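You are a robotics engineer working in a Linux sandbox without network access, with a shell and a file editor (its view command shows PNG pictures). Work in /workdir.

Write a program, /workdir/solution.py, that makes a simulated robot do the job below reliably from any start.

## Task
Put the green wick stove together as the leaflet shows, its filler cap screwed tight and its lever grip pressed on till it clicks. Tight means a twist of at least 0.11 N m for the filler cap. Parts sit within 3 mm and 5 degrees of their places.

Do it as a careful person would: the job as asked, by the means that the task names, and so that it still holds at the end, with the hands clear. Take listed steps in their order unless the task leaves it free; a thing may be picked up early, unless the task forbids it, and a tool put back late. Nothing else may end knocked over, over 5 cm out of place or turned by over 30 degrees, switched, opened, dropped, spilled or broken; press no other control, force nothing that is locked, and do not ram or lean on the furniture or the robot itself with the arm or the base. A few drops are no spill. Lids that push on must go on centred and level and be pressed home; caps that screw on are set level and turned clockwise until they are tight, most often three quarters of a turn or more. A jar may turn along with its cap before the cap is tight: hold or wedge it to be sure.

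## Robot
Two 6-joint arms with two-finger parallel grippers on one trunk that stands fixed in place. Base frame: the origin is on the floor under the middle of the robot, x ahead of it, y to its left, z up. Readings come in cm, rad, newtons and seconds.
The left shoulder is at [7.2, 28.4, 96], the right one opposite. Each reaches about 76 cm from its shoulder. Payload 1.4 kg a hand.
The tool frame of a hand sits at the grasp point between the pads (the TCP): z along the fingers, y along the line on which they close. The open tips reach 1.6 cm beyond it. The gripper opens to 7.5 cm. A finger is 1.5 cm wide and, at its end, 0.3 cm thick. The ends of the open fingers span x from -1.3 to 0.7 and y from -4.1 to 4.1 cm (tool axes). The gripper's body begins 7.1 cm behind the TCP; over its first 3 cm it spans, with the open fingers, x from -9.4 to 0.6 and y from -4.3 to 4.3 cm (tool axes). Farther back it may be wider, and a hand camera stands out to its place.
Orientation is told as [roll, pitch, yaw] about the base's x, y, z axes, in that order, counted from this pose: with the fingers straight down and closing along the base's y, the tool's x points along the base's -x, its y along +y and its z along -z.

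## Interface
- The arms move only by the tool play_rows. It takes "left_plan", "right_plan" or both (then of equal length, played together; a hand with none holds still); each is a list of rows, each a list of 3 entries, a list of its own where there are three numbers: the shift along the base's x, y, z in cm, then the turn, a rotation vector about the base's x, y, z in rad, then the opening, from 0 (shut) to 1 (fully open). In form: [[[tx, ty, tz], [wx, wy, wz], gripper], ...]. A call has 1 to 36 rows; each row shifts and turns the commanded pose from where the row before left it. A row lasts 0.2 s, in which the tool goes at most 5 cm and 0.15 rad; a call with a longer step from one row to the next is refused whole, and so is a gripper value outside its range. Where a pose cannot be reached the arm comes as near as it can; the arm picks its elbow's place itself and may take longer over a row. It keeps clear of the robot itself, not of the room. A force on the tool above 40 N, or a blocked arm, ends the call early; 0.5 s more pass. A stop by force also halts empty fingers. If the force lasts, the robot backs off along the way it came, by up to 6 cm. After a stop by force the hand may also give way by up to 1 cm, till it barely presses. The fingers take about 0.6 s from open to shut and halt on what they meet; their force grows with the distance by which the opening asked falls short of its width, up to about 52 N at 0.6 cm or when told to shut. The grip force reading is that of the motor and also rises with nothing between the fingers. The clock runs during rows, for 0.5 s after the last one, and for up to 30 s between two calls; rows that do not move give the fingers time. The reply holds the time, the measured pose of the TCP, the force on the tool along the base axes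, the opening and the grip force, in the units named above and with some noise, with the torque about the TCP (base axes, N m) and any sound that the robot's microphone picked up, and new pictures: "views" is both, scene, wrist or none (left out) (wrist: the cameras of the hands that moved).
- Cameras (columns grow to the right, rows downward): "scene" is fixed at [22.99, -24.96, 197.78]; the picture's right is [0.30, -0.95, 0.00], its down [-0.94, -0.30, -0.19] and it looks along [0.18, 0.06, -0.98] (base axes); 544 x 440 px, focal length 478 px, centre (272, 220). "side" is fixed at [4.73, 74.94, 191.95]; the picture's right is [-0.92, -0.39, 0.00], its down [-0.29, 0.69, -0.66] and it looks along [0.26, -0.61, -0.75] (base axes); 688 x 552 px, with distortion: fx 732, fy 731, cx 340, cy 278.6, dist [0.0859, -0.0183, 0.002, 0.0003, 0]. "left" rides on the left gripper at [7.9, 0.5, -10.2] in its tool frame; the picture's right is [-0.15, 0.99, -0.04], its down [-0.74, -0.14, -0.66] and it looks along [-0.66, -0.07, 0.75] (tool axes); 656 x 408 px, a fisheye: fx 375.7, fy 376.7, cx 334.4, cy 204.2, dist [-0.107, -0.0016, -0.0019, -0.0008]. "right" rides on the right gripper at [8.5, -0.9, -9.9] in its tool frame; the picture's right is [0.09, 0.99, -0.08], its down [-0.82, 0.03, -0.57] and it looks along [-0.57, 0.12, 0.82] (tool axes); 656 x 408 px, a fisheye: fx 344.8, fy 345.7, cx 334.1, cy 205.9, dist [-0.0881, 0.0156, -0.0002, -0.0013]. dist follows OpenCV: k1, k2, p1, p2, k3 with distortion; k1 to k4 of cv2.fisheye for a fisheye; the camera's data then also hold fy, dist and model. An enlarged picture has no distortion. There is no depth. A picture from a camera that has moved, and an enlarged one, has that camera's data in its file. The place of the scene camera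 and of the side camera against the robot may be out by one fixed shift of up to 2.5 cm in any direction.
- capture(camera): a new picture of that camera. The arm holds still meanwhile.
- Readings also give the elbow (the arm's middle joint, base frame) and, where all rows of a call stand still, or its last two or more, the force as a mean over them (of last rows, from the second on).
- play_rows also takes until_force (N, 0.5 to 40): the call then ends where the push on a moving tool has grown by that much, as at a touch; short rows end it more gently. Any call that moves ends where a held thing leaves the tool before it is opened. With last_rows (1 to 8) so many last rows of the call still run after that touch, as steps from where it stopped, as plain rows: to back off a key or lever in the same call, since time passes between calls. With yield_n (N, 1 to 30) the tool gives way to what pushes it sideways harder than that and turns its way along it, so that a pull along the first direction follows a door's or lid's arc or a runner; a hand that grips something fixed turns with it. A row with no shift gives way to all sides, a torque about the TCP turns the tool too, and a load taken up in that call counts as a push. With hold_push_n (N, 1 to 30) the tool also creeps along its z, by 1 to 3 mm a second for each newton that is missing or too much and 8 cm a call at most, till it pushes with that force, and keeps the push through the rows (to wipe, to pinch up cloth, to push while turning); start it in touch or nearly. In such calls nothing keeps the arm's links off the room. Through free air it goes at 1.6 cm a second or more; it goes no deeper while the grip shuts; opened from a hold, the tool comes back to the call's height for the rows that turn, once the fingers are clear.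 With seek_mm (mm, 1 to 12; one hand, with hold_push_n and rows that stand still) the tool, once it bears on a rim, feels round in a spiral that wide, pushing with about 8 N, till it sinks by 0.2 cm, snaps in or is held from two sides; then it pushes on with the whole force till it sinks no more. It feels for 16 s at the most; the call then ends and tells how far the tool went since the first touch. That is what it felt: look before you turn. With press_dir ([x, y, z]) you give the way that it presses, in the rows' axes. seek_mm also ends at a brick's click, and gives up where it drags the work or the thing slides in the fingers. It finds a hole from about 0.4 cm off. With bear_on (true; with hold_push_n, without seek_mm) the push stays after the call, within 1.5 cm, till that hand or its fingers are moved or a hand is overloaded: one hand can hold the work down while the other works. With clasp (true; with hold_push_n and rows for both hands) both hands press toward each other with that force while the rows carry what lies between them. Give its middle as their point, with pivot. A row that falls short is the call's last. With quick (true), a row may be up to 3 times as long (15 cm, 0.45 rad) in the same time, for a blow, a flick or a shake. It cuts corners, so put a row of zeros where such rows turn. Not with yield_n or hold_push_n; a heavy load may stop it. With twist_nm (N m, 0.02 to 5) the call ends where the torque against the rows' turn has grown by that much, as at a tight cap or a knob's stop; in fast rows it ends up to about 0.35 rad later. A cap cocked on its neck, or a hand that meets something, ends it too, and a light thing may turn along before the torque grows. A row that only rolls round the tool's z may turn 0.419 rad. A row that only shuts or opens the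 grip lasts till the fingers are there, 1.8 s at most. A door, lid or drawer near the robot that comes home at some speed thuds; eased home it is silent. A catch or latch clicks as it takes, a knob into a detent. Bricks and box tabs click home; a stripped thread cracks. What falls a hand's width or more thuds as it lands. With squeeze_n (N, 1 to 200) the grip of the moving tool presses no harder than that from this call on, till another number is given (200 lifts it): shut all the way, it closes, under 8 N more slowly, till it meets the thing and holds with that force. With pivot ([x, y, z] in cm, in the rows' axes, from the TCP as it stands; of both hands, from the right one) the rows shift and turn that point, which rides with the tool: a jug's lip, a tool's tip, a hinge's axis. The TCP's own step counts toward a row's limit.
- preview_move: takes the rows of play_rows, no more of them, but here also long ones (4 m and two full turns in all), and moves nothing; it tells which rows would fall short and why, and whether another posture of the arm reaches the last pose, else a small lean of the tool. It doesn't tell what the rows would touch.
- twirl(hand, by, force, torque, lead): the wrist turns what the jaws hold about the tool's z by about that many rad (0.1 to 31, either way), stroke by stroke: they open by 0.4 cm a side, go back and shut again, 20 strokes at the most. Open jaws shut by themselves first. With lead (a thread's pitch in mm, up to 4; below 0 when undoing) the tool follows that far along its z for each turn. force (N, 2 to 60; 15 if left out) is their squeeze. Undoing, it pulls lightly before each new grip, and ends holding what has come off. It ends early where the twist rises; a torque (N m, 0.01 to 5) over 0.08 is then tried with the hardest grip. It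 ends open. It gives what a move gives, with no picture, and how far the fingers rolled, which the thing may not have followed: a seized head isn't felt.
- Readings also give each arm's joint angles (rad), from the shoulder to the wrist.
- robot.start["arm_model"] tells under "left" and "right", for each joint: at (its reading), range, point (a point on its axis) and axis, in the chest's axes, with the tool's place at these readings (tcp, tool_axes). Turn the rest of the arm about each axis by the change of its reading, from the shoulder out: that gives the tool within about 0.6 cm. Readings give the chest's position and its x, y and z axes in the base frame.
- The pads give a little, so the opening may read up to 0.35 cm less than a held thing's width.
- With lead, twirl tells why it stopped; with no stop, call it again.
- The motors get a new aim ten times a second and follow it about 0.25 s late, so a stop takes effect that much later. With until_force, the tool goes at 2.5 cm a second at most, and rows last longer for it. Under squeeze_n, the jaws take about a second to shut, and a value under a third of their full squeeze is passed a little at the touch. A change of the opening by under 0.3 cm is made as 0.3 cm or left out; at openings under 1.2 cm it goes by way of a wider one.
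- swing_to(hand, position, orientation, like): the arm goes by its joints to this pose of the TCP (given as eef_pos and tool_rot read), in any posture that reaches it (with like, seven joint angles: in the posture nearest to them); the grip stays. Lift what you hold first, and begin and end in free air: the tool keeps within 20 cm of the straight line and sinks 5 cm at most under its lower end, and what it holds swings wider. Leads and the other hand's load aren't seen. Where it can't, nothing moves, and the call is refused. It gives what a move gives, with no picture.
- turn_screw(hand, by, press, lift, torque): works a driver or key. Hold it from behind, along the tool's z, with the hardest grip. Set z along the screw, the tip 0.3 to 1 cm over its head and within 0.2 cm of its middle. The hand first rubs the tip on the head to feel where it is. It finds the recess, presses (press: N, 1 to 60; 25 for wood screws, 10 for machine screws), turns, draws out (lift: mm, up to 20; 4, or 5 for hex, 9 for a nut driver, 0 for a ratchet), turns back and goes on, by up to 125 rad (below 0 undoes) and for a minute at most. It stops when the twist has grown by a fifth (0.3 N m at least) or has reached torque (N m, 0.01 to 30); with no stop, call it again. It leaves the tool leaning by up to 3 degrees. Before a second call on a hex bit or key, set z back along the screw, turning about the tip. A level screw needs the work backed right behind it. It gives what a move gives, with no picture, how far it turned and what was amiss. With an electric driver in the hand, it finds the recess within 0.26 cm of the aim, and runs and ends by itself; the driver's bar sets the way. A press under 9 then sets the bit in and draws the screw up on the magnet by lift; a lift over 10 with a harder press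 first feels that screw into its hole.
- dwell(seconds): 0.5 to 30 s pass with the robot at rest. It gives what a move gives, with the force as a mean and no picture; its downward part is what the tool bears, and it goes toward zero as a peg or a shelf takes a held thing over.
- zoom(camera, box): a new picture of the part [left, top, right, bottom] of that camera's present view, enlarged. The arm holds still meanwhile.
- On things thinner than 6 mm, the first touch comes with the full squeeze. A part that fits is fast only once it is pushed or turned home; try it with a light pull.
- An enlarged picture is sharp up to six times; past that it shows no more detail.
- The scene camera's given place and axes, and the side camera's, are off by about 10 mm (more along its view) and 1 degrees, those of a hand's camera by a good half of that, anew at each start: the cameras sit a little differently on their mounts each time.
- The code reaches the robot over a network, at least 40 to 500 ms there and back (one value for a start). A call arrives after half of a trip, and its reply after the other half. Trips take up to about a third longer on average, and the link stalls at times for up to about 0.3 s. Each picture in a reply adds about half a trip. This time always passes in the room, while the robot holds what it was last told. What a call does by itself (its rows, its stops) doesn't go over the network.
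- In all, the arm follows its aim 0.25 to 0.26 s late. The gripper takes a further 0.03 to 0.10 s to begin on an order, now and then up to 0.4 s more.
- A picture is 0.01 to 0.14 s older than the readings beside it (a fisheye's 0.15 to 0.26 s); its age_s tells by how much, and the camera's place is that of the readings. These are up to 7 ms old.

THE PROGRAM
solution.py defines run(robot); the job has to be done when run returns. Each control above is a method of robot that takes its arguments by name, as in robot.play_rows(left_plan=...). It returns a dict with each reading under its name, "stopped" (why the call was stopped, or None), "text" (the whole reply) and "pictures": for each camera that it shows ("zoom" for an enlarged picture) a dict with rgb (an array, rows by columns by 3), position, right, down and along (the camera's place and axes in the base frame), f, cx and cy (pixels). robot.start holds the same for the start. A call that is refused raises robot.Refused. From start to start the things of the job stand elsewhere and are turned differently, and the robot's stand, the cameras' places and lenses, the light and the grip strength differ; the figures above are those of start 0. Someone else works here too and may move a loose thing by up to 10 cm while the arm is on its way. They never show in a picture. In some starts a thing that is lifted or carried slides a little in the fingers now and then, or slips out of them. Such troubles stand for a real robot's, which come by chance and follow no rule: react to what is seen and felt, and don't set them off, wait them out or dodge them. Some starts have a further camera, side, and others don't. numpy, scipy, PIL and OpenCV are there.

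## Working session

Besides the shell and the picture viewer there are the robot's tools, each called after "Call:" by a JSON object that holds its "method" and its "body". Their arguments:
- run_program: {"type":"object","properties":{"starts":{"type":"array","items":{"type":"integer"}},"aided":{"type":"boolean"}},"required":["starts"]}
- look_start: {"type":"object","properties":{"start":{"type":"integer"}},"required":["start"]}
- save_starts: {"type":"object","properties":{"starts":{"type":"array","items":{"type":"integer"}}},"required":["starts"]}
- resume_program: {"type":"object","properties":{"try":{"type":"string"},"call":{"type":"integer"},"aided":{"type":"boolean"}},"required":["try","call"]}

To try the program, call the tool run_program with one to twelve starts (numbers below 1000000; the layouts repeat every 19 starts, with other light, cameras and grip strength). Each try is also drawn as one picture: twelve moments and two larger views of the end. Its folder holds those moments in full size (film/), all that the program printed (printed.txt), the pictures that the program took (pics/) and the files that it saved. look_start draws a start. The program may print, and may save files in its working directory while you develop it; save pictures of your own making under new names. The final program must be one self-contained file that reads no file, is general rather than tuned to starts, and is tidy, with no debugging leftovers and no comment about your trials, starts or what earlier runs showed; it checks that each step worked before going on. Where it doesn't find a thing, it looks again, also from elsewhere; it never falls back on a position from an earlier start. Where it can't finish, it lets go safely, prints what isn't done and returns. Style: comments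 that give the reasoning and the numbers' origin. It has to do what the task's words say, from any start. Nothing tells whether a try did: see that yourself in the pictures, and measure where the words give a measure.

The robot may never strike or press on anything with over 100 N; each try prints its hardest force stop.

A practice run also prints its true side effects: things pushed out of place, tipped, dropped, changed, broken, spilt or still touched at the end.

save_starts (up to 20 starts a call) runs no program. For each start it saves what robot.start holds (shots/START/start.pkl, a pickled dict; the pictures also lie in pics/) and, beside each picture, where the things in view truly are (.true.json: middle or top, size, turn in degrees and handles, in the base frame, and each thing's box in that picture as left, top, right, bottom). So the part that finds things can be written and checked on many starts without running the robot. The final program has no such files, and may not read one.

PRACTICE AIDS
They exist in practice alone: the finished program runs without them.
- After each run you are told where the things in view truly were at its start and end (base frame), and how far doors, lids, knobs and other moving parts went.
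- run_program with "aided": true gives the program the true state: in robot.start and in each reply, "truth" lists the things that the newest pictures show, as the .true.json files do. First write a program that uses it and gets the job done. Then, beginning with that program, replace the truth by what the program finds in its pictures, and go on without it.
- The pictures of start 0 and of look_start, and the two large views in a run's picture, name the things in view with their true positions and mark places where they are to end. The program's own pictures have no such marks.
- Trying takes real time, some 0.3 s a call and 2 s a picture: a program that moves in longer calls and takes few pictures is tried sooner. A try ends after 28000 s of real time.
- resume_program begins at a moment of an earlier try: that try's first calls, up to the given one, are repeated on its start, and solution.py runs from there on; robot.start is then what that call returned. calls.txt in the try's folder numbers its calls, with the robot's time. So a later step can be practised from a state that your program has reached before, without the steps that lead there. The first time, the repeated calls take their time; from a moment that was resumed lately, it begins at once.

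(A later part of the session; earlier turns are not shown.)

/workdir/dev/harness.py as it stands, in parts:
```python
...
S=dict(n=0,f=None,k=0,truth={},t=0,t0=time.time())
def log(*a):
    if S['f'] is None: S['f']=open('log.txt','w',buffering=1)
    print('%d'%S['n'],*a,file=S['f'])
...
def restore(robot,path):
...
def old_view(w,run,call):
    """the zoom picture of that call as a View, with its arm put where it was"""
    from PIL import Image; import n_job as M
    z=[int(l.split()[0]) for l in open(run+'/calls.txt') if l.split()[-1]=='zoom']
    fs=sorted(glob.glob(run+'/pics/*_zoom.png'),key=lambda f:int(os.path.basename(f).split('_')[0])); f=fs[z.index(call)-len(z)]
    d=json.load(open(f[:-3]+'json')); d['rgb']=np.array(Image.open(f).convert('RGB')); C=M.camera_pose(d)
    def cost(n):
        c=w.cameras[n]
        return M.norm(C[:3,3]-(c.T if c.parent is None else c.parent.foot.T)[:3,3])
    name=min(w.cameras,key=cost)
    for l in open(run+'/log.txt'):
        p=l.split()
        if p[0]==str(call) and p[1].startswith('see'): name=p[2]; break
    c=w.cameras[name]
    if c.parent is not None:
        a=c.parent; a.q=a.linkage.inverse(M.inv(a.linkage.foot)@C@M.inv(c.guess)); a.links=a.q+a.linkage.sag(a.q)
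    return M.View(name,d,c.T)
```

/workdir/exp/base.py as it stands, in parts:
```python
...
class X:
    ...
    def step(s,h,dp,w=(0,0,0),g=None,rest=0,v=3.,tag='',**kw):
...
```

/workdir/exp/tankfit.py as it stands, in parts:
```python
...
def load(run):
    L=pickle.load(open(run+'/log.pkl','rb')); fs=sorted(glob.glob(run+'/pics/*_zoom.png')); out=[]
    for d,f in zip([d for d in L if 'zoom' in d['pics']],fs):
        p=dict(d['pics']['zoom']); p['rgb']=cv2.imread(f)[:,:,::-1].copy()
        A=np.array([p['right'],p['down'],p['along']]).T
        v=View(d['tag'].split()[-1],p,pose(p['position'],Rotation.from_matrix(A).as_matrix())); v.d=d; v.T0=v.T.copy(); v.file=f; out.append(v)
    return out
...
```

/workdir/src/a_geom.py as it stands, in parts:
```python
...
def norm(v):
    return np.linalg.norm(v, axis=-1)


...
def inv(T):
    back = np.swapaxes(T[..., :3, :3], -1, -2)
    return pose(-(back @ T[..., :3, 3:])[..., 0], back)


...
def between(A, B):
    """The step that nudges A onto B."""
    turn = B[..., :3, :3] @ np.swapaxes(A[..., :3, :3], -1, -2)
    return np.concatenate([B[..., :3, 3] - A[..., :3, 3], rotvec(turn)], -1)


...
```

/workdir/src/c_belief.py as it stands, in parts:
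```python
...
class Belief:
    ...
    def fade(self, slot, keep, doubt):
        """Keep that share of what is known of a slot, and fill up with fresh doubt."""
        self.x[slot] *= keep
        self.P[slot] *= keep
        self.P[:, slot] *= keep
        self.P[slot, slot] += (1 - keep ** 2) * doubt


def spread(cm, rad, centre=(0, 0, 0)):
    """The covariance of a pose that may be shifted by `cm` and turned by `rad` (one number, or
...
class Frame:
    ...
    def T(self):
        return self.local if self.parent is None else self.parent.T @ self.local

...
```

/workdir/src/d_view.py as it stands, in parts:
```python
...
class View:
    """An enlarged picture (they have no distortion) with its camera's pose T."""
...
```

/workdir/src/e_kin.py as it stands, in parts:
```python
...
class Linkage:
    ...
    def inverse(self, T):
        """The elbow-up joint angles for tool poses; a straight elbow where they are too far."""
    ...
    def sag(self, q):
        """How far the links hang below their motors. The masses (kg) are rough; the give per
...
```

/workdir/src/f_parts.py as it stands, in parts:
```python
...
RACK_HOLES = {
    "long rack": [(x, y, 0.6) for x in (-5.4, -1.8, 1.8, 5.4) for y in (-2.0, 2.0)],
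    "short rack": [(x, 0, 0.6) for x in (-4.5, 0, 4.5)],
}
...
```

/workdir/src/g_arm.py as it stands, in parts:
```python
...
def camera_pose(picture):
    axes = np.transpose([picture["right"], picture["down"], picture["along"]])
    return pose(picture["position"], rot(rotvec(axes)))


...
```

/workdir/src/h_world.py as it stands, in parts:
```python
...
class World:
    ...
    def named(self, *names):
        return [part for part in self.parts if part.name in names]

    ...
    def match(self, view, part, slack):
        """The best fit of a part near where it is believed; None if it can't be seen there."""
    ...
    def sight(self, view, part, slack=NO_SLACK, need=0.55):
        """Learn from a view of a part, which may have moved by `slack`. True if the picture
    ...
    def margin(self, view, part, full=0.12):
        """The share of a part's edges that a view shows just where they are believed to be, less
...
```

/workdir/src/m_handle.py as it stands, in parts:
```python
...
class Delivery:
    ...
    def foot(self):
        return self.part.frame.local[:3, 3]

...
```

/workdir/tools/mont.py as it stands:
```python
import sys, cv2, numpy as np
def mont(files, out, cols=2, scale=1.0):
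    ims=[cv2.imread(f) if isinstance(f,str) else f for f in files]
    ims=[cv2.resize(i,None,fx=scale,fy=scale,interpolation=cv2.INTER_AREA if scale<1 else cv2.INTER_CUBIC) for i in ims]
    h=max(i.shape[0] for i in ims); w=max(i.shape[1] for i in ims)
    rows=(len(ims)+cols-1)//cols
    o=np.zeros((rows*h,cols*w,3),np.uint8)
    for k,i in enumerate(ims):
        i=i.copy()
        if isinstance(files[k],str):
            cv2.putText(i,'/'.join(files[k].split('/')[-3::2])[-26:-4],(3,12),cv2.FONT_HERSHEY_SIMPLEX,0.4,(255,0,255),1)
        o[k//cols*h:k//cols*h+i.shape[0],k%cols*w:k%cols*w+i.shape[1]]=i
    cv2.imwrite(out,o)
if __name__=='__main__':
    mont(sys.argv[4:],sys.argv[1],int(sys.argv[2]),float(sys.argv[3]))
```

```bash
cd /workdir; cat > dev/x10.py <<'E'
import sys,pickle,glob,re,copy
from harness import *
import n_job as M
run=sys.argv[1]; ck=sys.argv[2]; lo,hi=int(sys.argv[3]),int(sys.argv[4]); name=sys.argv[5]
class R: pass
calls=[]
L=[l.split() for l in open(run+'/calls.txt')]
z=[int(l[0]) for l in L if l[-1]=='zoom']
fs=sorted(glob.glob(run+'/pics/*_zoom.png'),key=lambda f:int(os.path.basename(f).split('_')[0]))
from PIL import Image
for c in z:
    if not lo<=c<=hi: continue
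    f=fs[z.index(c)-len(z)]; d=json.load(open(f[:-3]+'json')); C=M.camera_pose(d)
    if C[2,3]>150 or C[1,3]>-15: continue
    w=restore(R(),run+'/'+ck); a=w.arms[1]; cam=a.camera
    d['rgb']=np.array(Image.open(f).convert('RGB'))
    a.q=a.linkage.inverse(M.inv(a.linkage.foot)@C@M.inv(cam.guess)); a.links=a.q+a.linkage.sag(a.q); a.gap=6.1
    v=M.View('right',d,cam.T); p=w.named(name)[0]
    m0=w.margin(v,p)+.6
    w.belief.fade(a.play,0,np.eye(6)*.02**2); T0=cam.T; A0=a.T
    r=w.sight(v,p); 
    print(c,'q',np.round(a.q*57.3),'m %.2f'%m0,r,'%.2f'%(w.margin(v,p)+.6),'play',w.belief.x[a.play]*57.3,'tcp',M.between(A0,a.T)[:3],'dist %.0f'%M.norm(C[:3,3]-p.middle))
print(a.linkage.limits.T*57.3)
E
cd dev; python x10.py ../runs/048_start123 ck_2152.pkl 2152 2480 ring | sed 's/  */ /g'
```

```text
Traceback (most recent call last):
  File "/workdir/dev/x10.py", line 15, in <module>
    w=restore(R(),run+'/'+ck); a=w.arms[1]; cam=a.camera
  File "/workdir/dev/harness.py", line 55, in restore
    world,start,S['base']=pickle.load(open(path,'rb')); robot.start=start; world.robot=robot
                                      ~~~~^^^^^^^^^^^
FileNotFoundError: [Errno 2] No such file or directory: '../runs/048_start123/ck_2152.pkl'
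```

```bash
cd /workdir; ls runs/048_start123/ck_* | xargs -n1 basename | tr '\n' ' '; cd dev; python x10.py ../runs/048_start123 ck_t2161.pkl 2152 2480 ring | sed 's/  */ /g'
```

```text
ck_1037.pkl ck_1112.pkl ck_113.pkl ck_1179.pkl ck_1243.pkl ck_1301.pkl ck_1365.pkl ck_1420.pkl ck_1486.pkl ck_1539.pkl ck_1585.pkl ck_1632.pkl ck_1700.pkl ck_1760.pkl ck_181.pkl ck_1909.pkl ck_196.pkl ck_2076.pkl ck_212.pkl ck_2151.pkl ck_2167.pkl ck_2207.pkl ck_2224.pkl ck_227.pkl ck_2311.pkl ck_2343.pkl ck_2362.pkl ck_2483.pkl ck_365.pkl ck_446.pkl ck_641.pkl ck_692.pkl ck_735.pkl ck_784.pkl ck_81.pkl ck_survey.pkl ck_t176.pkl ck_t191.pkl ck_t207.pkl ck_t2161.pkl ck_t2201.pkl ck_t2218.pkl ck_t222.pkl ck_t2305.pkl ck_t2337.pkl ck_t2356.pkl ck_t2476.pkl ck_t2558.pkl ck_t359.pkl Traceback (most recent call last):
  File "/workdir/dev/x10.py", line 18, in <module>
    v=M.View('right',d,cam.T); p=w.named(name)[0]
                                 ~~~~~~~~~~~~~^^^
IndexError: list index out of range
```

```bash
cd /workdir/dev; python x10.py ../runs/048_start123 ck_2151.pkl 2152 2480 ring | sed 's/  */ /g'
```

```text
2155 q [-16. 63. 39. 54. 36. 49.] m 0.29 True 0.78 play [ 0.16 2.07 -2.46 -0.88 -1.1 -1.89] tcp [ 0.94 0.15 -0.61] dist 22
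2158 q [-16. 63. 39. 54. 36. 49.] m 0.32 True 0.72 play [ 0.16 2.24 -2.76 -0.77 -1.16 -2.11] tcp [ 0.97 0.14 -0.63] dist 22
2181 q [-29. 40. 71. 51. -13. -25.] m 0.55 True 0.69 play [-0.19 -0.63 1.05 -0.44 -0.29 0.1 ] tcp [-0.25 0.05 0.01] dist 37
2187 q [-16. 64. 38. 54. 36. 48.] m 0.31 True 0.76 play [ 0.09 2.14 -2.55 -1.04 -1.16 -1.96] tcp [ 0.97 0.07 -0.62] dist 21
2194 q [-16. 67. 48. 41. 36. 48.] m 0.39 True 0.71 play [-0.1 1.93 -2.91 0.05 -1.12 -1.86] tcp [ 0.72 -0.07 -0.38] dist 17
2211 q [-16. 64. 39. 55. 35. 48.] m 0.31 True 0.77 play [-0.24 1.74 -1.96 -0.73 -0.98 -1.67] tcp [ 0.59 -0.22 -0.6 ] dist 21
2216 q [-16. 64. 39. 55. 35. 48.] m 0.52 True 0.61 play [-0.03 0.8 -0.33 -0.37 -0.27 0.68] tcp [ 0.2 0.03 -0.59] dist 21
2263 q [-91. -6. 127. 53. -39. -78.] m 0.73 True 0.78 play [-1.09 0.01 0.44 0.51 -0.34 -0.75] tcp [-0.42 0.26 -0.21] dist 71
2270 q [-24. 37. 69. 63. 1. -27.] m 0.45 True 0.68 play [ 0.72 -1.24 1.96 -0.52 0.41 2.61] tcp [-0.33 0.82 0. ] dist 42
2281 q [-33. 32. 77. 57. -27. -34.] m 0.45 True 0.64 play [-0.8 -0.65 0.97 0.06 -0.48 -0.87] tcp [-0.56 -0.28 0.02] dist 42
2287 q [-15. 70. 33. 58. 38. 55.] m 0.21 True 0.75 play [-0.31 1.97 -2.29 -1.43 -1.22 -3.01] tcp [ 0.75 -0.3 -0.64] dist 19
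2290 q [-15. 70. 33. 58. 38. 55.] m 0.60 None 0.60 play [ 0. -0. -0. 0. -0. 0.] tcp [0. 0. 0.] dist 19
2295 q [-15. 73. 36. 53. 39. 56.] m 0.39 True 0.70 play [-0.36 2.06 -2.74 -0.95 -1.34 -3.22] tcp [ 0.68 -0.3 -0.57] dist 17
2317 q [-15. 67. 31. 63. 38. 56.] m 0.28 True 0.63 play [-0.01 1.8 -1.51 -1.82 -0.95 -1.21] tcp [ 0.9 -0.02 -0.82] dist 21
2323 q [-15. 67. 31. 63. 38. 56.] m 0.29 False 0.29 play [ 0. -0. -0. 0. -0. 0.] tcp [0. 0. 0.] dist 21
2328 q [-15. 70. 41. 50. 39. 56.] m 0.36 True 0.68 play [-0.32 2.83 -4.32 -1.05 -1.87 -4.38] tcp [ 1.2 -0.29 -0.49] dist 17
2347 q [-15. 67. 33. 61. 38. 56.] m 0.24 True 0.61 play [ 0.05 1.98 -1.84 -2.13 -0.88 -1.41] tcp [ 1.09 -0.03 -0.77] dist 21
2353 q [-15. 67. 33. 61. 38. 56.] m 0.25 False 0.27 play [ 0. -0. -0. 0. -0. 0.] tcp [0. 0. 0.] dist 21
2401 q [-86. -25. 117. 79. -29. -60.] m 0.71 True 0.71 play [ 0.8 0.35 -0.61 0.21 0.37 1.18] tcp [0.2 0.01 0.16] dist 75
2408 q [ 36. 12. 111. 42. 15. 5.] m 0.60 None 0.60 play [ 0. -0. -0. 0. -0. 0.] tcp [0. 0. 0.] dist 58
2419 q [-85. 58. 41. 71. -28. -60.] m 0.78 True 0.77 play [-0.12 0.29 0.06 -0.02 -0.2 0.21] tcp [-0.05 0.06 -0.27] dist 73
2420 q [-85. 58. 41. 71. -28. -60.] m 0.77 True 0.77 play [ 0.08 0.35 0.13 -0.18 -0.21 0.34] tcp [ 0.15 0.08 -0.36] dist 73
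2421 q [-85. 58. 41. 71. -28. -60.] m 0.78 True 0.78 play [ 0.06 0.35 0.1 -0.14 -0.21 0.33] tcp [ 0.13 0.08 -0.35] dist 73
2422 q [-85. 58. 41. 71. -28. -60.] m 0.79 True 0.79 play [ 0.12 0.37 0.11 -0.19 -0.2 0.37] tcp [ 0.18 0.07 -0.37] dist 73
2425 q [-14. 47. 52. 68. 4. 1.] m 0.30 True 0.66 play [-0.08 1.33 -1.24 -0.99 -0.26 -0.53] tcp [ 0.77 -0.22 -0.45] dist 38
2432 q [-88. -15. 135. 37. -29. -92.] m 0.74 True 0.75 play [ 0.28 0.01 -0.28 0.31 0.21 0.48] tcp [0.09 0.03 0.08] dist 73
2433 q [-88. -15. 135. 37. -29. -92.] m 0.62 True 0.62 play [ 0.68 0.36 -0.2 -0.2 0.32 0.86] tcp [ 0.28 -0.04 -0.07] dist 73
2435 q [-17. 26. 95. 43. -7. 9.] m 0.17 True 0.62 play [-0.14 0.99 -1.58 0.34 -0.25 0.24] tcp [ 0.57 -0.17 0.07] dist 42
2442 q [-55. 27. 98. 58. -48. -79.] m 0.85 True 0.84 play [ 0.09 -0.33 -0.21 0.19 0.18 0.23] tcp [ 0.04 -0.04 0.26] dist 49
2443 q [-55. 27. 98. 58. -48. -79.] m 0.60 None 0.60 play [ 0. -0. -0. 0. -0. 0.] tcp [0. 0. 0.] dist 49
2444 q [-55. 27. 98. 58. -48. -79.] m 0.60 None 0.60 play [ 0. -0. -0. 0. -0. 0.] tcp [0. 0. 0.] dist 49
2445 q [-55. 27. 98. 58. -48. -79.] m 0.60 None 0.60 play [ 0. -0. -0. 0. -0. 0.] tcp [0. 0. 0.] dist 49
2449 q [-31. 34. 72. 69. -46. -99.] m 0.60 None 0.60 play [ 0. -0. -0. 0. -0. 0.] tcp [0. 0. 0.] dist 33
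2458 q [-15. 64. 38. 58. 38. 54.] m 0.29 True 0.65 play [-0.13 1.99 -1.98 -1.79 -1.03 -1.27] tcp [ 1.01 -0.15 -0.72] dist 21
2465 q [-15. 67. 49. 44. 38. 54.] m 0.35 True 0.58 play [-0.15 2.11 -2.94 -1.09 -1.26 -2.45] tcp [ 1.05 -0.17 -0.44] dist 18
[[-148.01 -88.01 25.22 -88.01 -88.01 -118.01]
 [ 173.01 118.01 175.01 88.01 88.01 118.01]]
```

```bash
cd /workdir/dev; cat > x11.py <<'E'
import sys,pickle,glob,re,copy
from harness import *
import n_job as M
run=sys.argv[1]; ck=sys.argv[2]
class R: pass
L=[l.split() for l in open(run+'/calls.txt')]
z=[int(l[0]) for l in L if l[-1]=='zoom']
fs=sorted(glob.glob(run+'/pics/*_zoom.png'),key=lambda f:int(os.path.basename(f).split('_')[0]))
from PIL import Image
for c in map(int,sys.argv[3:]):
  f=fs[z.index(c)-len(z)]; d=json.load(open(f[:-3]+'json')); C=M.camera_pose(d)
  d['rgb']=np.array(Image.open(f).convert('RGB'))
  for j in [0,1,2,3,4,5,'all']:
    w=restore(R(),run+'/'+ck); a=w.arms[1]; cam=a.camera
    a.q=a.linkage.inverse(M.inv(a.linkage.foot)@C@M.inv(cam.guess)); a.links=a.q+a.linkage.sag(a.q); a.gap=6.1
    v=M.View('right',d,cam.T); ps=w.named('ring')+w.named('short rack','long rack','stand','tank','leaflet')
    D=a.PLAY.copy()
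    if j=='all': D=np.eye(6)*.03**2
    else: D[j,j]=.05**2
    w.belief.fade(a.play,0,D); T0=cam.T; A0=a.T
    r=[w.sight(v,p) for p in ps]
    print(c,j,[(p.name,k,'%.2f'%(w.margin(v,p)+.6)) for p,k in zip(ps,r) if k is not None],'play',w.belief.x[a.play]*57.3,'cam',M.between(T0,cam.T)*[1,1,1,57,57,57])
E
python x11.py ../runs/048_start123 ck_2151.pkl 2155 2287 2194 2425| sed 's/  */ /g'
```

```text
2155 0 [('ring', True, '0.58'), ('short rack', False, '0.00')] play [ 0.67 0.1 0.06 -0.03 -0.13 0.05] cam [ 0.12 0.63 -0.12 0.18 0.07 0.69]
2155 1 [('ring', True, '0.64'), ('short rack', False, '0.00')] play [ 0.24 0.45 -0.08 -0.37 -0.53 0.21] cam [ 0.23 0.33 -0.32 0.56 -0.31 0.35]
2155 2 [('ring', True, '0.58'), ('short rack', False, '0.00')] play [ 0.21 0.05 0.23 -0.16 -0.53 0.15] cam [ 0.08 0.33 -0.13 0.6 -0.13 0.36]
2155 3 [('ring', True, '0.64'), ('short rack', False, '0.00')] play [ 0.21 0.17 0.11 -0.38 -0.56 0.07] cam [ 0.16 0.3 -0.18 0.57 -0.27 0.42]
2155 4 [('ring', True, '0.61'), ('short rack', False, '0.00')] play [-0.03 0.05 0.03 -0. -1.51 -0.01] cam [ 0.02 0.25 0.01 1.29 -0.26 0.7 ]
2155 5 [('ring', True, '0.62'), ('short rack', False, '0.23')] play [ 0.18 0.18 0.16 0.2 -0.45 1.65] cam [ 0.24 0.43 -0.24 0.98 -0.65 -0.78]
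2155 all [('ring', True, '0.78'), ('short rack', True, '0.82')] play [ 0.35 2.82 -3.99 0.62 -0.55 -0.58] cam [ 0.7 0.17 -0.61 0.19 -0.26 1.01]
2287 0 [('ring', True, '0.56'), ('short rack', False, '0.05')] play [ 0.11 0.14 0.11 0.08 -0.23 0.02] cam [-0.06 0.17 -0.17 0.35 0.27 0.18]
2287 1 [('ring', True, '0.61'), ('short rack', False, '0.00')] play [ 0.05 0.5 -0.05 -0.24 -0.25 0.12] cam [ 0.07 0.11 -0.4 0.34 0.03 0.06]
2287 2 [('ring', True, '0.55'), ('short rack', False, '0.02')] play [ 0.05 0.04 0.51 -0.14 -0.26 0.1 ] cam [-0.09 0.14 -0.25 0.4 0.26 0.08]
2287 3 [('ring', False, '0.25'), ('short rack', False, '0.02')] play [ 0. -0. -0. 0. -0. 0.] cam [0. 0. 0. 0. 0. 0.]
2287 4 [('ring', True, '0.55'), ('short rack', False, '0.02')] play [-0.09 0.13 0.1 0.08 -0.8 -0.01] cam [-0.1 0.09 -0.14 0.81 0.17 0.22]
2287 5 [('ring', True, '0.58'), ('short rack', False, '0.02')] play [ 0.04 0.17 0.13 0.12 -0.3 0.47] cam [-0.01 0.17 -0.22 0.52 0.05 -0.18]
2287 all [('ring', True, '0.74'), ('short rack', False, '0.41')] play [-0.37 2.14 -2.68 -1.38 -1.39 -3.55] cam [ 0.22 -0.55 -0.57 0.16 0.23 2.73]
2194 0 [('ring', False, '0.37')] play [ 0. -0. -0. 0. -0. 0.] cam [0. 0. 0. 0. 0. 0.]
2194 1 [('ring', False, '0.36')] play [ 0. -0. -0. 0. -0. 0.] cam [0. 0. 0. 0. 0. 0.]
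2194 2 [('ring', False, '0.36')] play [ 0. -0. -0. 0. -0. 0.] cam [0. 0. 0. 0. 0. 0.]
2194 3 [('ring', False, '0.38')] play [ 0. -0. -0. 0. -0. 0.] cam [0. 0. 0. 0. 0. 0.]
2194 4 [('ring', False, '0.37')] play [ 0. -0. -0. 0. -0. 0.] cam [0. 0. 0. 0. 0. 0.]
2194 5 [('ring', False, '0.36')] play [ 0. -0. -0. 0. -0. 0.] cam [0. 0. 0. 0. 0. 0.]
2194 all [('ring', True, '0.71')] play [-0.09 2.06 -3.2 0.26 -1.1 -1.83] cam [ 0.38 -0.23 -0.31 0.27 0.12 1.73]
2425 0 [('ring', False, '0.28')] play [ 0. -0. -0. 0. -0. 0.] cam [0. 0. 0. 0. 0. 0.]
2425 1 [('ring', False, '0.30')] play [ 0. -0. -0. 0. -0. 0.] cam [0. 0. 0. 0. 0. 0.]
2425 2 [('ring', False, '0.29')] play [ 0. -0. -0. 0. -0. 0.] cam [0. 0. 0. 0. 0. 0.]
2425 3 [('ring', False, '0.29')] play [ 0. -0. -0. 0. -0. 0.] cam [0. 0. 0. 0. 0. 0.]
2425 4 [('ring', False, '0.30')] play [ 0. -0. -0. 0. -0. 0.] cam [0. 0. 0. 0. 0. 0.]
2425 5 [('ring', False, '0.29')] play [ 0. -0. -0. 0. -0. 0.] cam [0. 0. 0. 0. 0. 0.]
2425 all [('ring', True, '0.71')] play [ 1.17 2.42 -2.95 -0.23 1.2 4.74] cam [ 1.32 1.45 -0.77 0.04 -1.2 -3.67]
```

```bash
cd /workdir; cat src/k_survey.py; grep -E "see#[0-9]+ right" runs/048_start123/log.txt | head -50 | sed 's/  */ /g; s/\[ /[/g' | cut -c1-130
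```

```text
from j_route import *

# ---------------------------------------------------------------------------
# The first look round, and getting to know the robot's own errors
# ---------------------------------------------------------------------------

ANYWHERE = spread([2.5, 2.5, 0.01], [0.001, 0.001, 0.15])
IN_RACK = spread([0.08, 0.08, 0.05], [0.02, 0.02, 0])  # the holes are wider than the rods
SWEEP = [(47.0, y) for y in range(-74, 80, 25)]  # pictures round these cover the work area
SURE = 0.62  # the merit that true finds pass in a close-up


def panorama(world, name):
    """All that a fixed camera sees, three times as sharp: nine enlarged pictures joined."""
    third = np.array(world.robot.start["pictures"][name]["rgb"].shape[1::-1]) / 3
    tiles = [world.zoom(name, [*third * tile, *third * tile + third]) for tile in np.ndindex(3, 3)]
    f = np.median([tile.f for tile in tiles])
    low = f * np.min([-(tile.centre + 0.5) / tile.f for tile in tiles], 0)
    high = f * np.max([(tile.size - tile.centre - 0.5) / tile.f for tile in tiles], 0)
    width, height = np.round(high - low).astype(int)
    rgb = np.zeros((height, width, 3), np.uint8)
    for tile in tiles:
        placing = np.c_[np.eye(2) * f / tile.f, -low - 0.5 - tile.centre * f / tile.f]
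        cv2.warpAffine(np.ascontiguousarray(tile.rgb), placing, (width, height), rgb,
                       borderMode=cv2.BORDER_TRANSPARENT)
    return View(name, dict(rgb=rgb, f=f, cx=-low[0], cy=-low[1]), tiles[0].T)


def spot(world, view, part, ways):
    """Search a view for a part and check the best finds in a close-up: merit and pose."""
    area = WORK_AREA + [35 * (part.name == "leaflet"), 0]
    checked = [(0.0, T) for T in (np.eye(4), *part.examined)]
    for merit, T in Hunt(world, view, part, area).finds(ways):
        thing, enough = part.placed(T), len(checked) > len(part.examined) + 3
        if merit < max([0.45] + [best - 0.25 for best, _ in checked]) or enough:
            break
        if all(norm(thing.middle - part.placed(old).middle) > 2 for _, old in checked):
            close = world.close_up(view.name, extent(thing), 0.03) or view
            checked.append(Hunt(world, close, part, area).finds(ways, around(thing.middle, 1.6))[0])
    return max(checked, key=lambda found: found[0])


def find(world, view, part, ways):
    """Where on the table a view shows a part with all that stands on it; else None."""
    last, riders = part.T, world.on(part.frame)
    need = SURE - 0.12 * (part.searches > 0)  # what a later search finds is examined from near by
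    shapes = guises(part, riders)
    world.parts = [other for other in world.parts if other not in riders]
    for part.shape in shapes:
        merit, T = spot(world, view, part, ways)
        if merit >= need:
            break
    part.shape = SHAPES[part.name]
    world.parts += riders
    part.frame.put(world.table, last, NO_SLACK)
    return T if merit >= need else None


def sweep(world, places=SWEEP):
    """Views of the table from the hands' cameras, for what the fixed ones don't show."""
    for arm in world.arms:
        for target in np.insert(places, 2, world.level, 1):
            if abs(target[1] - arm.linkage.foot[1, 3]) < 45:
                poses = varied(arm, viewpoints(world, arm, target, 6)[0], 2)
                for _ in tour(world, arm, poses, 5):
                    yield world.close_up(arm.side, target + circle(24, 8))
        park(world, arm)


def check_cameras(world, tank):
    """Tie the fixed cameras to the tank, and do without a side camera that doesn't show it."""
    for name in world.fixed:
        view = world.close_up(name, extent(tank), 0.06)
        if not world.sight(view, tank, need=0.7) and name == "side":
            del world.cameras[name]


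def calibrate(world, arm, tank):
    """The hands are read some degrees off. Views of the tank from many postures tell by what."""
    poses = varied(arm, viewpoints(world, arm, tank.middle, 7)[0], 9)
    for turn, _ in enumerate(tour(world, arm, poses, 6)):
        view = world.close_up(arm.side, extent(tank), 0.12 if turn < 2 else 0.03)
        # The filter's first steps are too long for its linear model: trust them less.
        world.belief.fade(arm.play, 0, arm.PLAY * max(1, 4 - turn) ** 2)
        world.sight(view, tank, need=0.7)
        world.belief.fade(arm.play, 0, arm.PLAY)
    park(world, arm)


def fill(world, rack, cameras):
    """Stand a rod in each hole. The three that look the most like posts are taken for them."""
    holes, leads = rack.at(RACK_HOLES[rack.name]), []
    views = [world.close_up(name, np.r_[holes, holes + 15 * UP]) for name in cameras]
    for hole in holes:
        leads.append(0.0)
        for view, name in itertools.product(filter(None, views), RODS):
            thing = Thing(name, SHAPES[name], pose(hole), world.scale)
            outline = Outline(view, thing, world.scenery())
            if len(outline) > 8:
                leads[-1] += np.mean(outline.search(5)[1]) * (1 if name == "post" else -1)
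    for hole, lead in zip(holes, leads):
        rod = world.add("wick", rack.frame, pose(hole), IN_RACK)
        rod.known, rod.like_post = True, lead
    for rank, rod in enumerate(sorted(world.named(*RODS), key=lambda rod: -rod.like_post)):
        rod.name = "post" if rank < len(SOCKETS) else "wick"
        rod.shape = SHAPES[rod.name]


def search(world, views, needed):
    """Go through views for the missing parts, resting in their usual way, till these are seen."""
    for view in filter(None, views):
        for part in list(world.missing):
            T = find(world, view, part, rests(part)[:1])
            if T is None:
                continue
            part.frame.put(world.table, T, ANYWHERE)
            if part.name != "leaflet":
                world.look({part: NO_SLACK}, cameras=[view.name])
            admit(world, part, sorted({view.name, *world.fixed}))
            if part is world.tank:
                check_cameras(world, part)
        if all(part.known for part in needed):
            return


def admit(world, part, cameras):
    world.missing.remove(part)
    world.parts.append(part)
    if part.name in RACK_HOLES and not part.known:
        fill(world, part, cameras)
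    part.known, part.searches = True, 0


def vacancies(world, part):
    """The seats and racks' holes that are free for a part: their bases, and poses on these."""
    own = seats(part.name, part.scale) if part.name in SEAT_DEPTH else []
    places = [(world.tank, seat) for seat in own]
    for rack in world.named(*RACK_HOLES) if part.name in RODS else ():
        places += [(rack, hole) for hole in pose(np.array(RACK_HOLES[rack.name]) * part.scale)]
    rivals = [other for other in world.named(part.name, *RODS) if other is not part]
    return [(base, local) for base, local in places
            if all(norm((base.T @ local - other.T)[:3, 3]) > 1.5 for other in rivals)]


def lookouts(world, place):
    """Views to search for what was last at that place, the cheapest first."""
    for name in 2 * world.fixed:
        for arm in world.arms:
            park(world, arm)
        yield panorama(world, name)
    yield from sweep(world, [place[:2]])
    yield from sweep(world)


def leads(world, part):
    """Where a missing part may be, as frames and poses. It may have fallen over, and if it was
    last over a hole or a seat, it may have dropped into that."""
    for base, local in vacancies(world, part):
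        if norm((base.T @ local - part.T)[:2, 3]) < 1.4:
            yield base.frame, respun(part.name, base.T @ local, part.T)
    for view in filter(None, lookouts(world, part.middle)):
        T = find(world, view, part, rests(part))
        if T is not None:
            yield world.table, T


def play(part):
    """How far off a part may come to rest when it is let go. A wick's tube leaves it little."""
    guided = part.name == "wick" and part.frame.parent is not part.world.table
    return IN_RACK if guided else spread([0.4, 0.4, 0.3], 0.05)


def examine(world, part, base, T):
    """See from near by whether a missing part is about at T, either way up. Gives the evidence,
    to which one view adds 0.4 at the most, and the part's base, pose and doubt."""
    belief, slot, last, outcomes = world.belief, part.frame.slot, part.T, []
    part.frame.put(base, T, NO_SLACK)
    top = np.r_[part.middle[:2], extent(part)[:, 2].max() + 0.5]
    for arm in world.arms:
        with contextlib.suppress(Trouble):
            watch(world, arm, top, [world.other(arm).T])
    views, before = world.close_ups(extent(part)), (belief.x, belief.P)
    is_fallen = base is world.table and part.name in SEAT_DEPTH
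    for face in faces(part):
        belief.x, belief.P = map(np.copy, before)
        part.frame.put(base, T @ face, ON_TABLE if base is world.table else IN_RACK)
        world.locate(views, part, PROPPED if is_fallen else play(part))
        evidence = sum(max(world.margin(view, part, 0.4), -0.2) for view in views)
        outcomes.append((evidence, base, part.T, belief.P[slot, slot]))
    belief.x, belief.P = before
    part.frame.put(world.table, last, NO_SLACK)
    part.examined.append(T)
    return max(outcomes, key=lambda outcome: outcome[0])


def retrieve(world):
    """Search for each missing part, but give it up after the second time. A find that only one
    view bears out is taken only when there is nowhere else to look."""
    for part in [part for part in world.missing if part.searches < 2]:
        # Where it has been tried for in vain again and again, something else may look like it.
        part.examined = [part.T] * (world.mishaps >= 3 and not part.searches)
        part.searches += 1
        best = (0.05,)
        for lead in leads(world, part):
            best = max(best, examine(world, part, *lead), key=lambda outcome: outcome[0])
            if best[0] > 0.42:
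                break
        if best[1:]:
            part.frame.put(*best[1:])
            admit(world, part, list(world.cameras))
    if world.tank in world.missing:
        raise Trouble("the tank is nowhere to be seen")


def survey(world):
    for arm in world.arms:
        park(world, arm)
    names = ["tank", "ring", "stand", "shield", "wide sleeve", "leaflet", "narrow sleeve",
             "long rack", "short rack", "spreader", "grip", "cap"]  # the plainest to see first
    world.missing = [Part(world, name, world.table, np.eye(4), ANYWHERE) for name in names]
    needed = [part for part in world.missing if part.name != "leaflet"]  # that is just in the way
    world.tank = needed[0]
    views = (panorama(world, name) for name in ("scene", "side") if name in world.fixed)
    search(world, views, needed)
    if not world.tank.known:
        search(world, sweep(world), [world.tank])
    if not world.tank.known:
        raise Trouble("the tank is nowhere to be seen")
    for arm in world.arms:
        calibrate(world, arm, world.tank)
    world.missing = [part for part in needed if not part.known]
    retrieve(world)
    world.top = ConvexHull(extent(*world.parts)[:, :2]).equations


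def displaced(world, parts, cameras):
    """Those parts that aren't where they were: a glance at all, a close look at doubtful ones."""
    parts = [part for part in parts if part.name != "leaflet"]
    views = [world.close_up(name, extent(*parts)) for name in cameras if parts]
    for part in parts:
        fits = (world.match(view, part, NO_SLACK) for view in filter(None, views))
        is_doubtful = any(fit and fit.support < 0.55 for fit in fits)
        if is_doubtful and world.look({part: NUDGED})[0] is False:
            yield part


def take_stock(world):
    """Someone may have moved a thing: see if all is in its place, and look round for what isn't."""
    strays = list(displaced(world, world.on(world.table), ["scene"]))
    for part in strays:
        world.mislay(part)
    if strays or world.mishaps:
        retrieve(world)
64 see#23 right tank False sup 0.65 n435 sh0.38 step [-0.63 2.89 -0.05] [5.7 3.56 -0.65] sw -0.011 
66 see#24 right tank True sup 0.78 n600 sh0.59 step [-0.06 1.1 1.3 ] [4.71 4.48 -1.38] sw -0.010 
68 see#25 right tank True sup 0.85 n600 sh0.62 step [-1.22 1.19 -0.52] [0.38 0.93 0.54] sw -0.016 
70 see#26 right tank True sup 0.86 n600 sh0.61 step [-0.55 -0.48 0.52] [0.13 -0.06 -0.01] sw -0.007 
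72 see#27 right tank True sup 0.81 n600 sh0.61 step [0.23 -0.36 -0.37] [-0.06 0.18 -0.08] sw -0.019 
74 see#28 right tank False sup 0.29 n600 sh0.61 step [-0.58 0.77 -0.04] [0.37 0.05 0.36] sw 0.006 
76 see#29 right tank True sup 0.87 n600 sh0.66 step [-0.35 0.08 -0.41] [-0.49 0.47 0.2 ] sw -0.020 
78 see#30 right tank True sup 0.84 n600 sh0.59 step [-0.82 0.59 0.37] [0.41 -0.24 -0.12] sw -0.007 
80 see#31 right tank True sup 0.76 n524 sh0.45 step [-0.07 0.02 -0.16] [-0.05 0.21 -0.01] sw -0.038 
91 see#32 right tank True sup 0.83 n600 sh0.55 step [0.31 0.01 -0.03] [0.13 -0.05 -0.03] sw -0.019 
113 see#36 right tank True sup 0.82 n585 sh0.50 step [0.34 -0.19 -0.07] [0.14 -0.01 -0.34] sw -0.026 
129 see#72 right shield True sup 0.92 n195 sh0.56 step [-0.37 -0.3 -0.21] [-0.27 0.39 -0.32] sw 0.002 
143 see#76 right shield True sup 0.88 n109 sh0.31 step [-0.44 0.13 0.12] [2.87 0.22 2.04] sw 0.009 
143 see#83 right shield True sup 0.57 n120 sh0.34 step [-0.18 0.12 0.02] [0.19 0.32 0.52] sw 0.001 
143 see#86 right shield False sup 0.53 n120 sh0.34 step [-0.16 0.1 0.31] [-0.09 0.84 0.39] sw 0.002 
143 see#89 right shield True sup 0.86 n110 sh0.31 step [-0.43 -0.08 -0.04] [0.39 -0.48 2.09] sw 0.004 LOOSE
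143 see#92 right shield True sup 0.78 n109 sh0.31 step [-0.41 0.13 0.12] [2.62 0.2 3.51] sw 0.010 
149 see#96 right shield True sup 0.91 n109 sh0.31 step [-0.65 -0.33 0.38] [0.47 -0.31 2.71] sw 0.005 LOOSE
149 see#103 right shield True sup 0.55 n120 sh0.34 step [-0.02 -0.01 0. ] [0.02 0.1 0.06] sw 0.008 
149 see#106 right shield None sup 0.64 n121 sh0.35 step [-0.42 -0.19 0.2 ] [-0.61 1.67 0.55] sw 0.023 
149 see#109 right shield True sup 0.65 n109 sh0.31 step [-0.66 -0.31 0.26] [-1.09 2.5 0.9 ] sw 0.018 LOOSE
149 see#112 right shield False sup 0.53 n120 sh0.34 step [-0.01 -0.02 0. ] [0.04 0.03 0.1 ] sw 0.003 
187 see#116 right shield True sup 0.90 n115 sh0.33 step [-0.49 0.13 0.41] [0.21 -1.58 2.99] sw 0.009 LOOSE
187 see#123 right shield True sup 0.72 n120 sh0.34 step [0.02 -0. 0.08] [0.02 -0.03 -0.05] sw 0.007 
187 see#126 right shield True sup 0.71 n116 sh0.33 step [-0.01 -0. 0.02] [-0.23 -0.13 -0.2 ] sw -0.004 
187 see#129 right shield True sup 0.87 n111 sh0.32 step [-0.05 -0.03 0.09] [0.01 -0.62 -1.3 ] sw 0.004 
187 see#132 right shield False sup 0.46 n121 sh0.35 step [0.01 0.01 0.03] [0.03 -0.03 0.04] sw -0.014 
202 see#136 right shield True sup 0.81 n123 sh0.35 step [0.07 -0.03 0.06] [-0.06 -1.35 1.26] sw 0.001 
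202 see#143 right shield True sup 0.76 n123 sh0.35 step [-0.06 0.03 0.05] [0.28 0.3 -1.04] sw -0.003 
202 see#146 right shield True sup 0.71 n123 sh0.35 step [-0.08 0.05 0.11] [0.25 0.44 -0.45] sw 0.002 LOOSE
202 see#149 right shield True sup 0.84 n123 sh0.35 step [0.06 -0.03 0.05] [-0.02 -1.05 0.74] sw 0.011 
202 see#152 right shield True sup 0.81 n122 sh0.35 step [0.01 -0.02 -0. ] [0.03 -0.04 -0.2 ] sw 0.004 
218 see#156 right shield True sup 0.84 n120 sh0.34 step [0.08 0.1 0.13] [0.94 -1.18 0.74] sw 0.011 LOOSE
218 see#163 right shield True sup 0.82 n120 sh0.34 step [-0.03 0.04 0.02] [0.17 0.12 -0.02] sw -0.017 
218 see#166 right shield True sup 0.81 n120 sh0.34 step [0.01 0.05 0.04] [0.39 -0.01 -0.01] sw -0.013 
218 see#169 right shield True sup 0.81 n121 sh0.35 step [0.03 0.06 0.06] [0.59 -0.13 0.01] sw -0.001 LOOSE
218 see#172 right shield True sup 0.75 n120 sh0.34 step [-0.01 0.02 0.01] [0.01 0. -0.09] sw -0.019 
251 see#182 right shield True sup 0.78 n251 sh0.72 step [-0.41 -0.23 0.46] [0.03 -0.32 -2.04] sw -0.011 
251 see#189 right shield None sup 0.61 n249 sh0.71 step [-0.06 -0.1 0.01] [-0.65 0.08 -1.39] sw 0.025 
251 see#192 right shield True sup 0.69 n250 sh0.71 step [-0.12 -0.21 0.03] [-0.58 0.03 -0.79] sw 0.022 
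251 see#195 right shield True sup 0.78 n249 sh0.71 step [-0.41 -0.23 0.45] [0.04 -0.34 2.14] sw -0.008 LOOSE
251 see#198 right shield True sup 0.79 n249 sh0.71 step [-0.3 -0.11 0.37] [0.06 -0.33 -4.78] sw 0.010 
355 see#226 right ring True sup 0.71 n378 sh0.62 step [-0.13 -0.08 -0.05] [-0.1 -0.03 0.24] sw 0.016 
355 see#233 right ring True sup 0.71 n378 sh0.62 step [-0.13 -0.07 -0.05] [-0.1 -0.01 -0.06] sw 0.025 
355 see#236 right ring True sup 0.72 n378 sh0.62 step [-0.13 -0.07 -0.05] [-0.1 -0.02 0.08] sw 0.022 
355 see#239 right ring True sup 0.71 n378 sh0.62 step [-0.13 -0.08 -0.05] [-0.1 -0.03 0.24] sw 0.016 
355 see#242 right ring True sup 0.71 n378 sh0.62 step [-0.12 -0.07 -0.05] [-0.11 0.01 -0.16] sw 0.027 
382 see#266 right wide sleeve True sup 0.76 n237 sh0.68 step [-0.02 -0.08 -0.04] [-0.14 0.2 0.48] sw 0.027 
391 see#270 right ring True sup 0.75 n83 sh0.13 step [-0.25 -0.24 0.09] [-0.04 -0.14 0.09] sw -0.011 
391 see#277 right ring True sup 0.74 n84 sh0.13 step [-0.16 -0.3 0.07] [-0.19 -0.05 -0.13] sw -0.029 
```

```bash
cd /workdir; for r in 120 125 126 123; do echo $r; grep -E "see#[0-9]+ (right|left) tank" runs/048_start$r/log.txt | head -18 | awk '{printf "%s:%s/%s ", substr($3,1,1), $7, $NF} END {print ""}'; done; cd dev; cat > x12.py <<'E'
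import sys,pickle,glob,re,copy
from harness import *
import n_job as M
run=sys.argv[1]
class R: pass
w=restore(R(),run+'/ck_survey.pkl'); b=w.belief
calls=[(int(l.split()[0]),l.split()[2]) for l in open(run+'/log.txt') if re.match(r'\d+ +see#\d+ (left|right) tank',l) and int(l.split()[0])<=S['base']]
def show():
    for a in w.arms: print(a.side,'zeros',b.x[a.zeros]*57.3,'foot',b.x[a.foot.slot]*[1,1,1,57,57,57],'cam',b.x[a.camera.slot]*[1,1,1,57,57,57],'sd',np.sqrt(np.diag(b.P)[a.camera.slot][:3]))
    print('lvl %.2f sc %.4f'%(w.level,w.scale),w.tank.T[:3,3])
show()
parked=[(a.q,a.links) for a in w.arms]
for it in range(2):
  for a in w.arms:
    for slot,D in ((a.zeros,M.spread(.03,.03)),(a.foot.slot,M.spread(.75,.012)),(a.camera.slot,M.spread(.5,.009))):
        x=b.x[slot].copy(); b.fade(slot,0,D); b.x[slot]=x
  for c,side in calls:
    for a,(q,l) in zip(w.arms,parked): a.q,a.links=q,l
    v=old_view(w,run,c); a=w.cameras[side].parent; b.fade(a.play,0,a.PLAY)
    f=w.match(v,w.tank,M.NO_SLACK); r=w.sight(v,w.tank,need=.7)
    if side=='right' or it==1: print(c,side,r,'%.2f'%f.support,f.step[:3],f.step[3:6]*57.3,'q',np.round(a.q*57.3),'play',b.x[a.play]*57.3)
  show()
for s in('left','right'):
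    p=w.robot.start['pictures'][s]; print({k:v for k,v in p.items() if k!='rgb'})
E
python x12.py ../runs/048_start123 | sed 's/  */ /g'
```

```text
120
l:0.80/0.002 l:0.78/0.029 l:0.72/0.012 l:0.77/-0.001 l:0.82/0.009 l:0.89/-0.011 l:0.83/-0.013 l:0.81/-0.015 l:0.80/-0.020 r:0.71/0.002 r:0.85/-0.007 r:0.88/-0.004 r:0.78/0.000 r:0.85/0.005 r:0.88/-0.011 r:0.88/0.000 r:0.89/0.001 r:0.86/-0.008 
125
l:0.77/-0.003 l:0.87/0.000 l:0.86/-0.003 l:0.87/-0.006 l:0.88/-0.003 l:0.88/-0.003 l:0.89/-0.004 l:0.88/-0.007 l:0.88/-0.005 r:0.84/0.001 r:0.89/-0.004 r:0.89/0.000 r:0.76/0.002 r:0.92/0.012 r:0.89/0.008 r:0.86/0.024 r:0.88/-0.004 r:0.89/-0.003 
126
l:0.83/-0.026 l:0.82/-0.012 l:0.79/0.013 l:0.91/-0.010 l:0.82/-0.015 l:0.87/-0.010 l:0.85/-0.020 l:0.81/-0.025 l:0.83/-0.027 r:0.55/0.001 r:0.90/-0.016 r:0.71/-0.008 r:0.72/0.002 r:0.85/-0.008 r:0.88/-0.004 r:0.81/-0.021 r:0.78/-0.021 r:0.82/-0.018 
123
l:0.89/-0.010 l:0.83/0.011 l:0.83/0.004 l:0.84/0.002 l:0.89/0.001 l:0.86/-0.006 l:0.88/-0.004 l:0.88/-0.009 l:0.89/-0.006 r:0.65/-0.011 r:0.78/-0.010 r:0.85/-0.016 r:0.86/-0.007 r:0.81/-0.019 r:0.29/0.006 r:0.87/-0.020 r:0.84/-0.007 r:0.76/-0.038 
left zeros [1.09 0.14 0.4 1.78 2.05 3.44] foot [ 0.98 0.09 0.14 0.02 -0.69 0.18] cam [-0.06 0.15 0.39 -0.51 -0.21 0.28] sd [0.1 0.13 0.2 ]
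right zeros [ 0.27 -0.16 0.21 -5.75 0.37 -1.7 ] foot [-1.28 0.76 -0.03 0.07 -0.49 -0.04] cam [-0.71 -0.34 0.63 -0.35 -0.33 -0.06] sd [0.12 0.14 0.16]
lvl 73.46 sc 0.9300 [60.18 -8.34 73.46]
64 right True 0.78 [-0.12 0.21 -0.25] [-0.2 0.12 0.52] q [-56. -36. 133. 52. -41. -87.] play [-0. -0. 0. 0. -0. 0.]
66 right True 0.80 [ 0.31 -0.44 0.05] [-0.06 -0.18 -0.45] q [ -49. 22. 96. 67. -42. -107.] play [ 0.01 0.01 0.01 0.04 -0.01 0. ]
68 right True 0.81 [ 0.17 -0.02 0.08] [ 0.05 -0.08 -0.19] q [-38. -7. 100. 82. -18. -75.] play [ 0. 0. -0. -0. 0. -0.03]
70 right True 0.85 [-0.01 -0.01 0.3 ] [-0.05 -0.23 -0.11] q [-12. 32. 56. 82. -19. -84.] play [ 0. 0.02 0.01 -0.02 -0.01 -0.02]
72 right True 0.80 [ 0.18 -0.08 -0.01] [-0.12 -0.07 -0.08] q [ -9. -7. 137. 32. -44. -74.] play [ 0.01 0. 0. 0.01 -0.05 -0.01]
74 right False 0.15 [-0.03 0.08 -0.07] [-0.05 -0.01 -0.02] q [ 17. 62. 23. 87. -0. -97.] play [ 0. 0. 0. 0. -0. -0.]
76 right True 0.87 [ 0.22 -0.93 -0.31] [-1.07 0.02 -0.18] q [ 23. -24. 97. 85. -2. 17.] play [ 0. -0.02 -0.03 -0.04 -0.09 0.03]
78 right True 0.84 [-0.44 0.33 0.31] [ 0.25 -0.24 -0.15] q [38. 52. 41. 82. 16. 47.] play [-0. 0.05 0.03 0.01 0.05 -0.14]
80 right True 0.76 [ 0.02 -0.17 -0.13] [-0.08 0.11 -0.11] q [ 51. 5. 105. 82. 35. 69.] play [ 0.04 -0.03 -0.03 -0.03 0.01 -0.03]
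left zeros [1.16 0.17 0.29 1.92 2.09 3.45] foot [ 1.03 0.09 0.06 0.01 -0.72 0.2 ] cam [-0.07 0.12 0.34 -0.52 -0.24 0.29] sd [0.1 0.13 0.17]
right zeros [ 0.24 0.13 0.31 -5.93 0.41 -1.71] foot [-1.39 0.79 0.11 0.11 -0.76 -0.11] cam [-0.75 -0.32 0.74 -0.41 -0.2 -0.08] sd [0.1 0.13 0.13]
lvl 73.42 sc 0.9304 [60.21 -8.32 73.42]
45 left True 0.90 [0.06 0.11 0.03] [ 0.09 -0.09 -0.09] q [ 51. 1. 109. 62. 51. 94.] play [ 0. -0. 0. 0. -0. -0.]
47 left True 0.85 [-0.1 -0.01 -0.1 ] [-0.01 0.11 0.03] q [ 27. 50. 56. 76. 41. 102.] play [ 0. -0. -0. -0.01 0.01 0. ]
49 left True 0.83 [-0. -0.02 0.09] [-0.05 -0.02 0.06] q [ 14. 27. 101. 33. 48. 82.] play [-0.01 0. -0. -0.01 -0.01 0.02]
51 left True 0.86 [-0.13 0.01 -0.14] [ 0.01 0.08 -0.05] q [ 4. -23. 143. 24. 26. 61.] play [ 0.01 -0. -0.01 -0.02 -0.01 -0.01]
53 left True 0.88 [ 0.07 -0.08 -0. ] [-0.04 0.11 0.04] q [-19. 52. 49. 54. 19. 47.] play [ 0.01 -0.01 -0. -0.03 -0.01 0.05]
55 left True 0.83 [-0.1 0.07 -0.06] [ 0.05 -0.02 -0.01] q [-23. -30. 115. 69. 9. 20.] play [ 0. 0.01 0. -0.02 0.01 -0.01]
57 left True 0.88 [ 0.18 -0.16 0.18] [-0.03 -0.13 0.09] q [-43. 9. 97. 49. -4. -50.] play [-0.01 0.01 0.02 0.03 0.01 0.03]
59 left True 0.86 [0.18 0.06 0.13] [ 0.04 -0.12 0.06] q [-63. 43. 53. 71. -30. -80.] play [-0.03 0.01 0.01 0.01 0.07 0.01]
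61 left True 0.88 [0.09 0.1 0.06] [ 0.01 -0.06 0.08] q [-66. -16. 102. 72. -32. -40.] play [-0.02 0.01 0. -0.02 0.06 0.03]
64 right True 0.78 [-0.19 0.07 -0.07] [-0.06 0.15 0.17] q [-56. -36. 133. 52. -41. -87.] play [-0. -0. 0. -0. -0. 0.]
66 right True 0.79 [ 0.27 -0.26 -0.06] [-0.07 -0.26 -0.25] q [ -49. 22. 96. 67. -42. -107.] play [ 0.01 0.01 0.01 0.05 -0. 0.01]
68 right True 0.83 [0.16 0.02 0.04] [ 0.09 -0.04 -0.15] q [-38. -7. 100. 82. -18. -75.] play [ 0. -0. -0. -0.01 0.01 -0.02]
70 right True 0.85 [-0.04 -0.05 0.24] [-0.1 -0.2 -0.09] q [-12. 32. 56. 82. -19. -84.] play [ 0. 0.02 0.01 -0.02 -0.02 -0.01]
72 right True 0.81 [ 0.08 -0.02 -0.05] [-0.13 -0.02 -0.03] q [ -9. -7. 137. 32. -44. -74.] play [-0. -0. -0. 0. -0.05 0. ]
74 right False 0.30 [-0.89 0.12 -0.32] [0.11 0.47 0.36] q [ 17. 62. 23. 87. -0. -97.] play [-0. -0. -0. 0. -0. 0.]
76 right True 0.86 [ 0.25 -0.85 -0.27] [-0.99 -0. -0.15] q [ 23. -24. 97. 85. -2. 17.] play [-0. -0.02 -0.03 -0.03 -0.08 0.04]
78 right True 0.84 [-0.38 0.32 0.31] [ 0.28 -0.25 -0.14] q [38. 52. 41. 82. 16. 47.] play [-0. 0.05 0.03 0.01 0.05 -0.14]
80 right True 0.76 [ 0.03 -0.2 -0.12] [-0.09 0.09 -0.12] q [ 51. 5. 105. 82. 35. 69.] play [ 0.05 -0.03 -0.03 -0.03 0. -0.03]
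left zeros [1.17 0.17 0.24 1.97 2.09 3.45] foot [ 1.01 0.09 0.01 -0.01 -0.72 0.2 ] cam [-0.09 0.12 0.3 -0.53 -0.23 0.3 ] sd [0.1 0.13 0.16]
right zeros [ 0.34 0.1 0.35 -5.94 0.41 -1.67] foot [-1.34 0.74 0.14 0.1 -0.78 -0.15] cam [-0.71 -0.3 0.78 -0.43 -0.22 -0.09] sd [0.1 0.13 0.13]
lvl 73.42 sc 0.9306 [60.2 -8.31 73.42]
{'position': array([ 21.36, 41.85, 107.61]), 'right': array([0.04, 1. , 0.03]), 'down': array([ 0.8 , -0.04, 0.6 ]), 'along': array([ 0.6, -0. , -0.8]), 'f': 358.9, 'cx': 317.6, 'cy': 198.9, 'fy': 359.9, 'dist': array([-0.07, 0. , -0. , -0. ]), 'model': 'fisheye', 'age_s': 0.186}
{'position': array([ 23.12, -23.96, 107.91]), 'right': array([-0.11, 0.99, 0. ]), 'down': array([0.77, 0.09, 0.63]), 'along': array([ 0.63, 0.07, -0.78]), 'f': 344.7, 'cx': 323.9, 'cy': 195.2, 'fy': 345.6, 'dist': array([-0.06, 0.01, 0. , -0. ]), 'model': 'fisheye', 'age_s': 0.205}
```

```bash
cd /workdir; python tools/mont.py tmp/m.png 3 0.6 runs/048_start123/s00{24,26,28,29,30,31}.jpg
```

```text
(no output)
```

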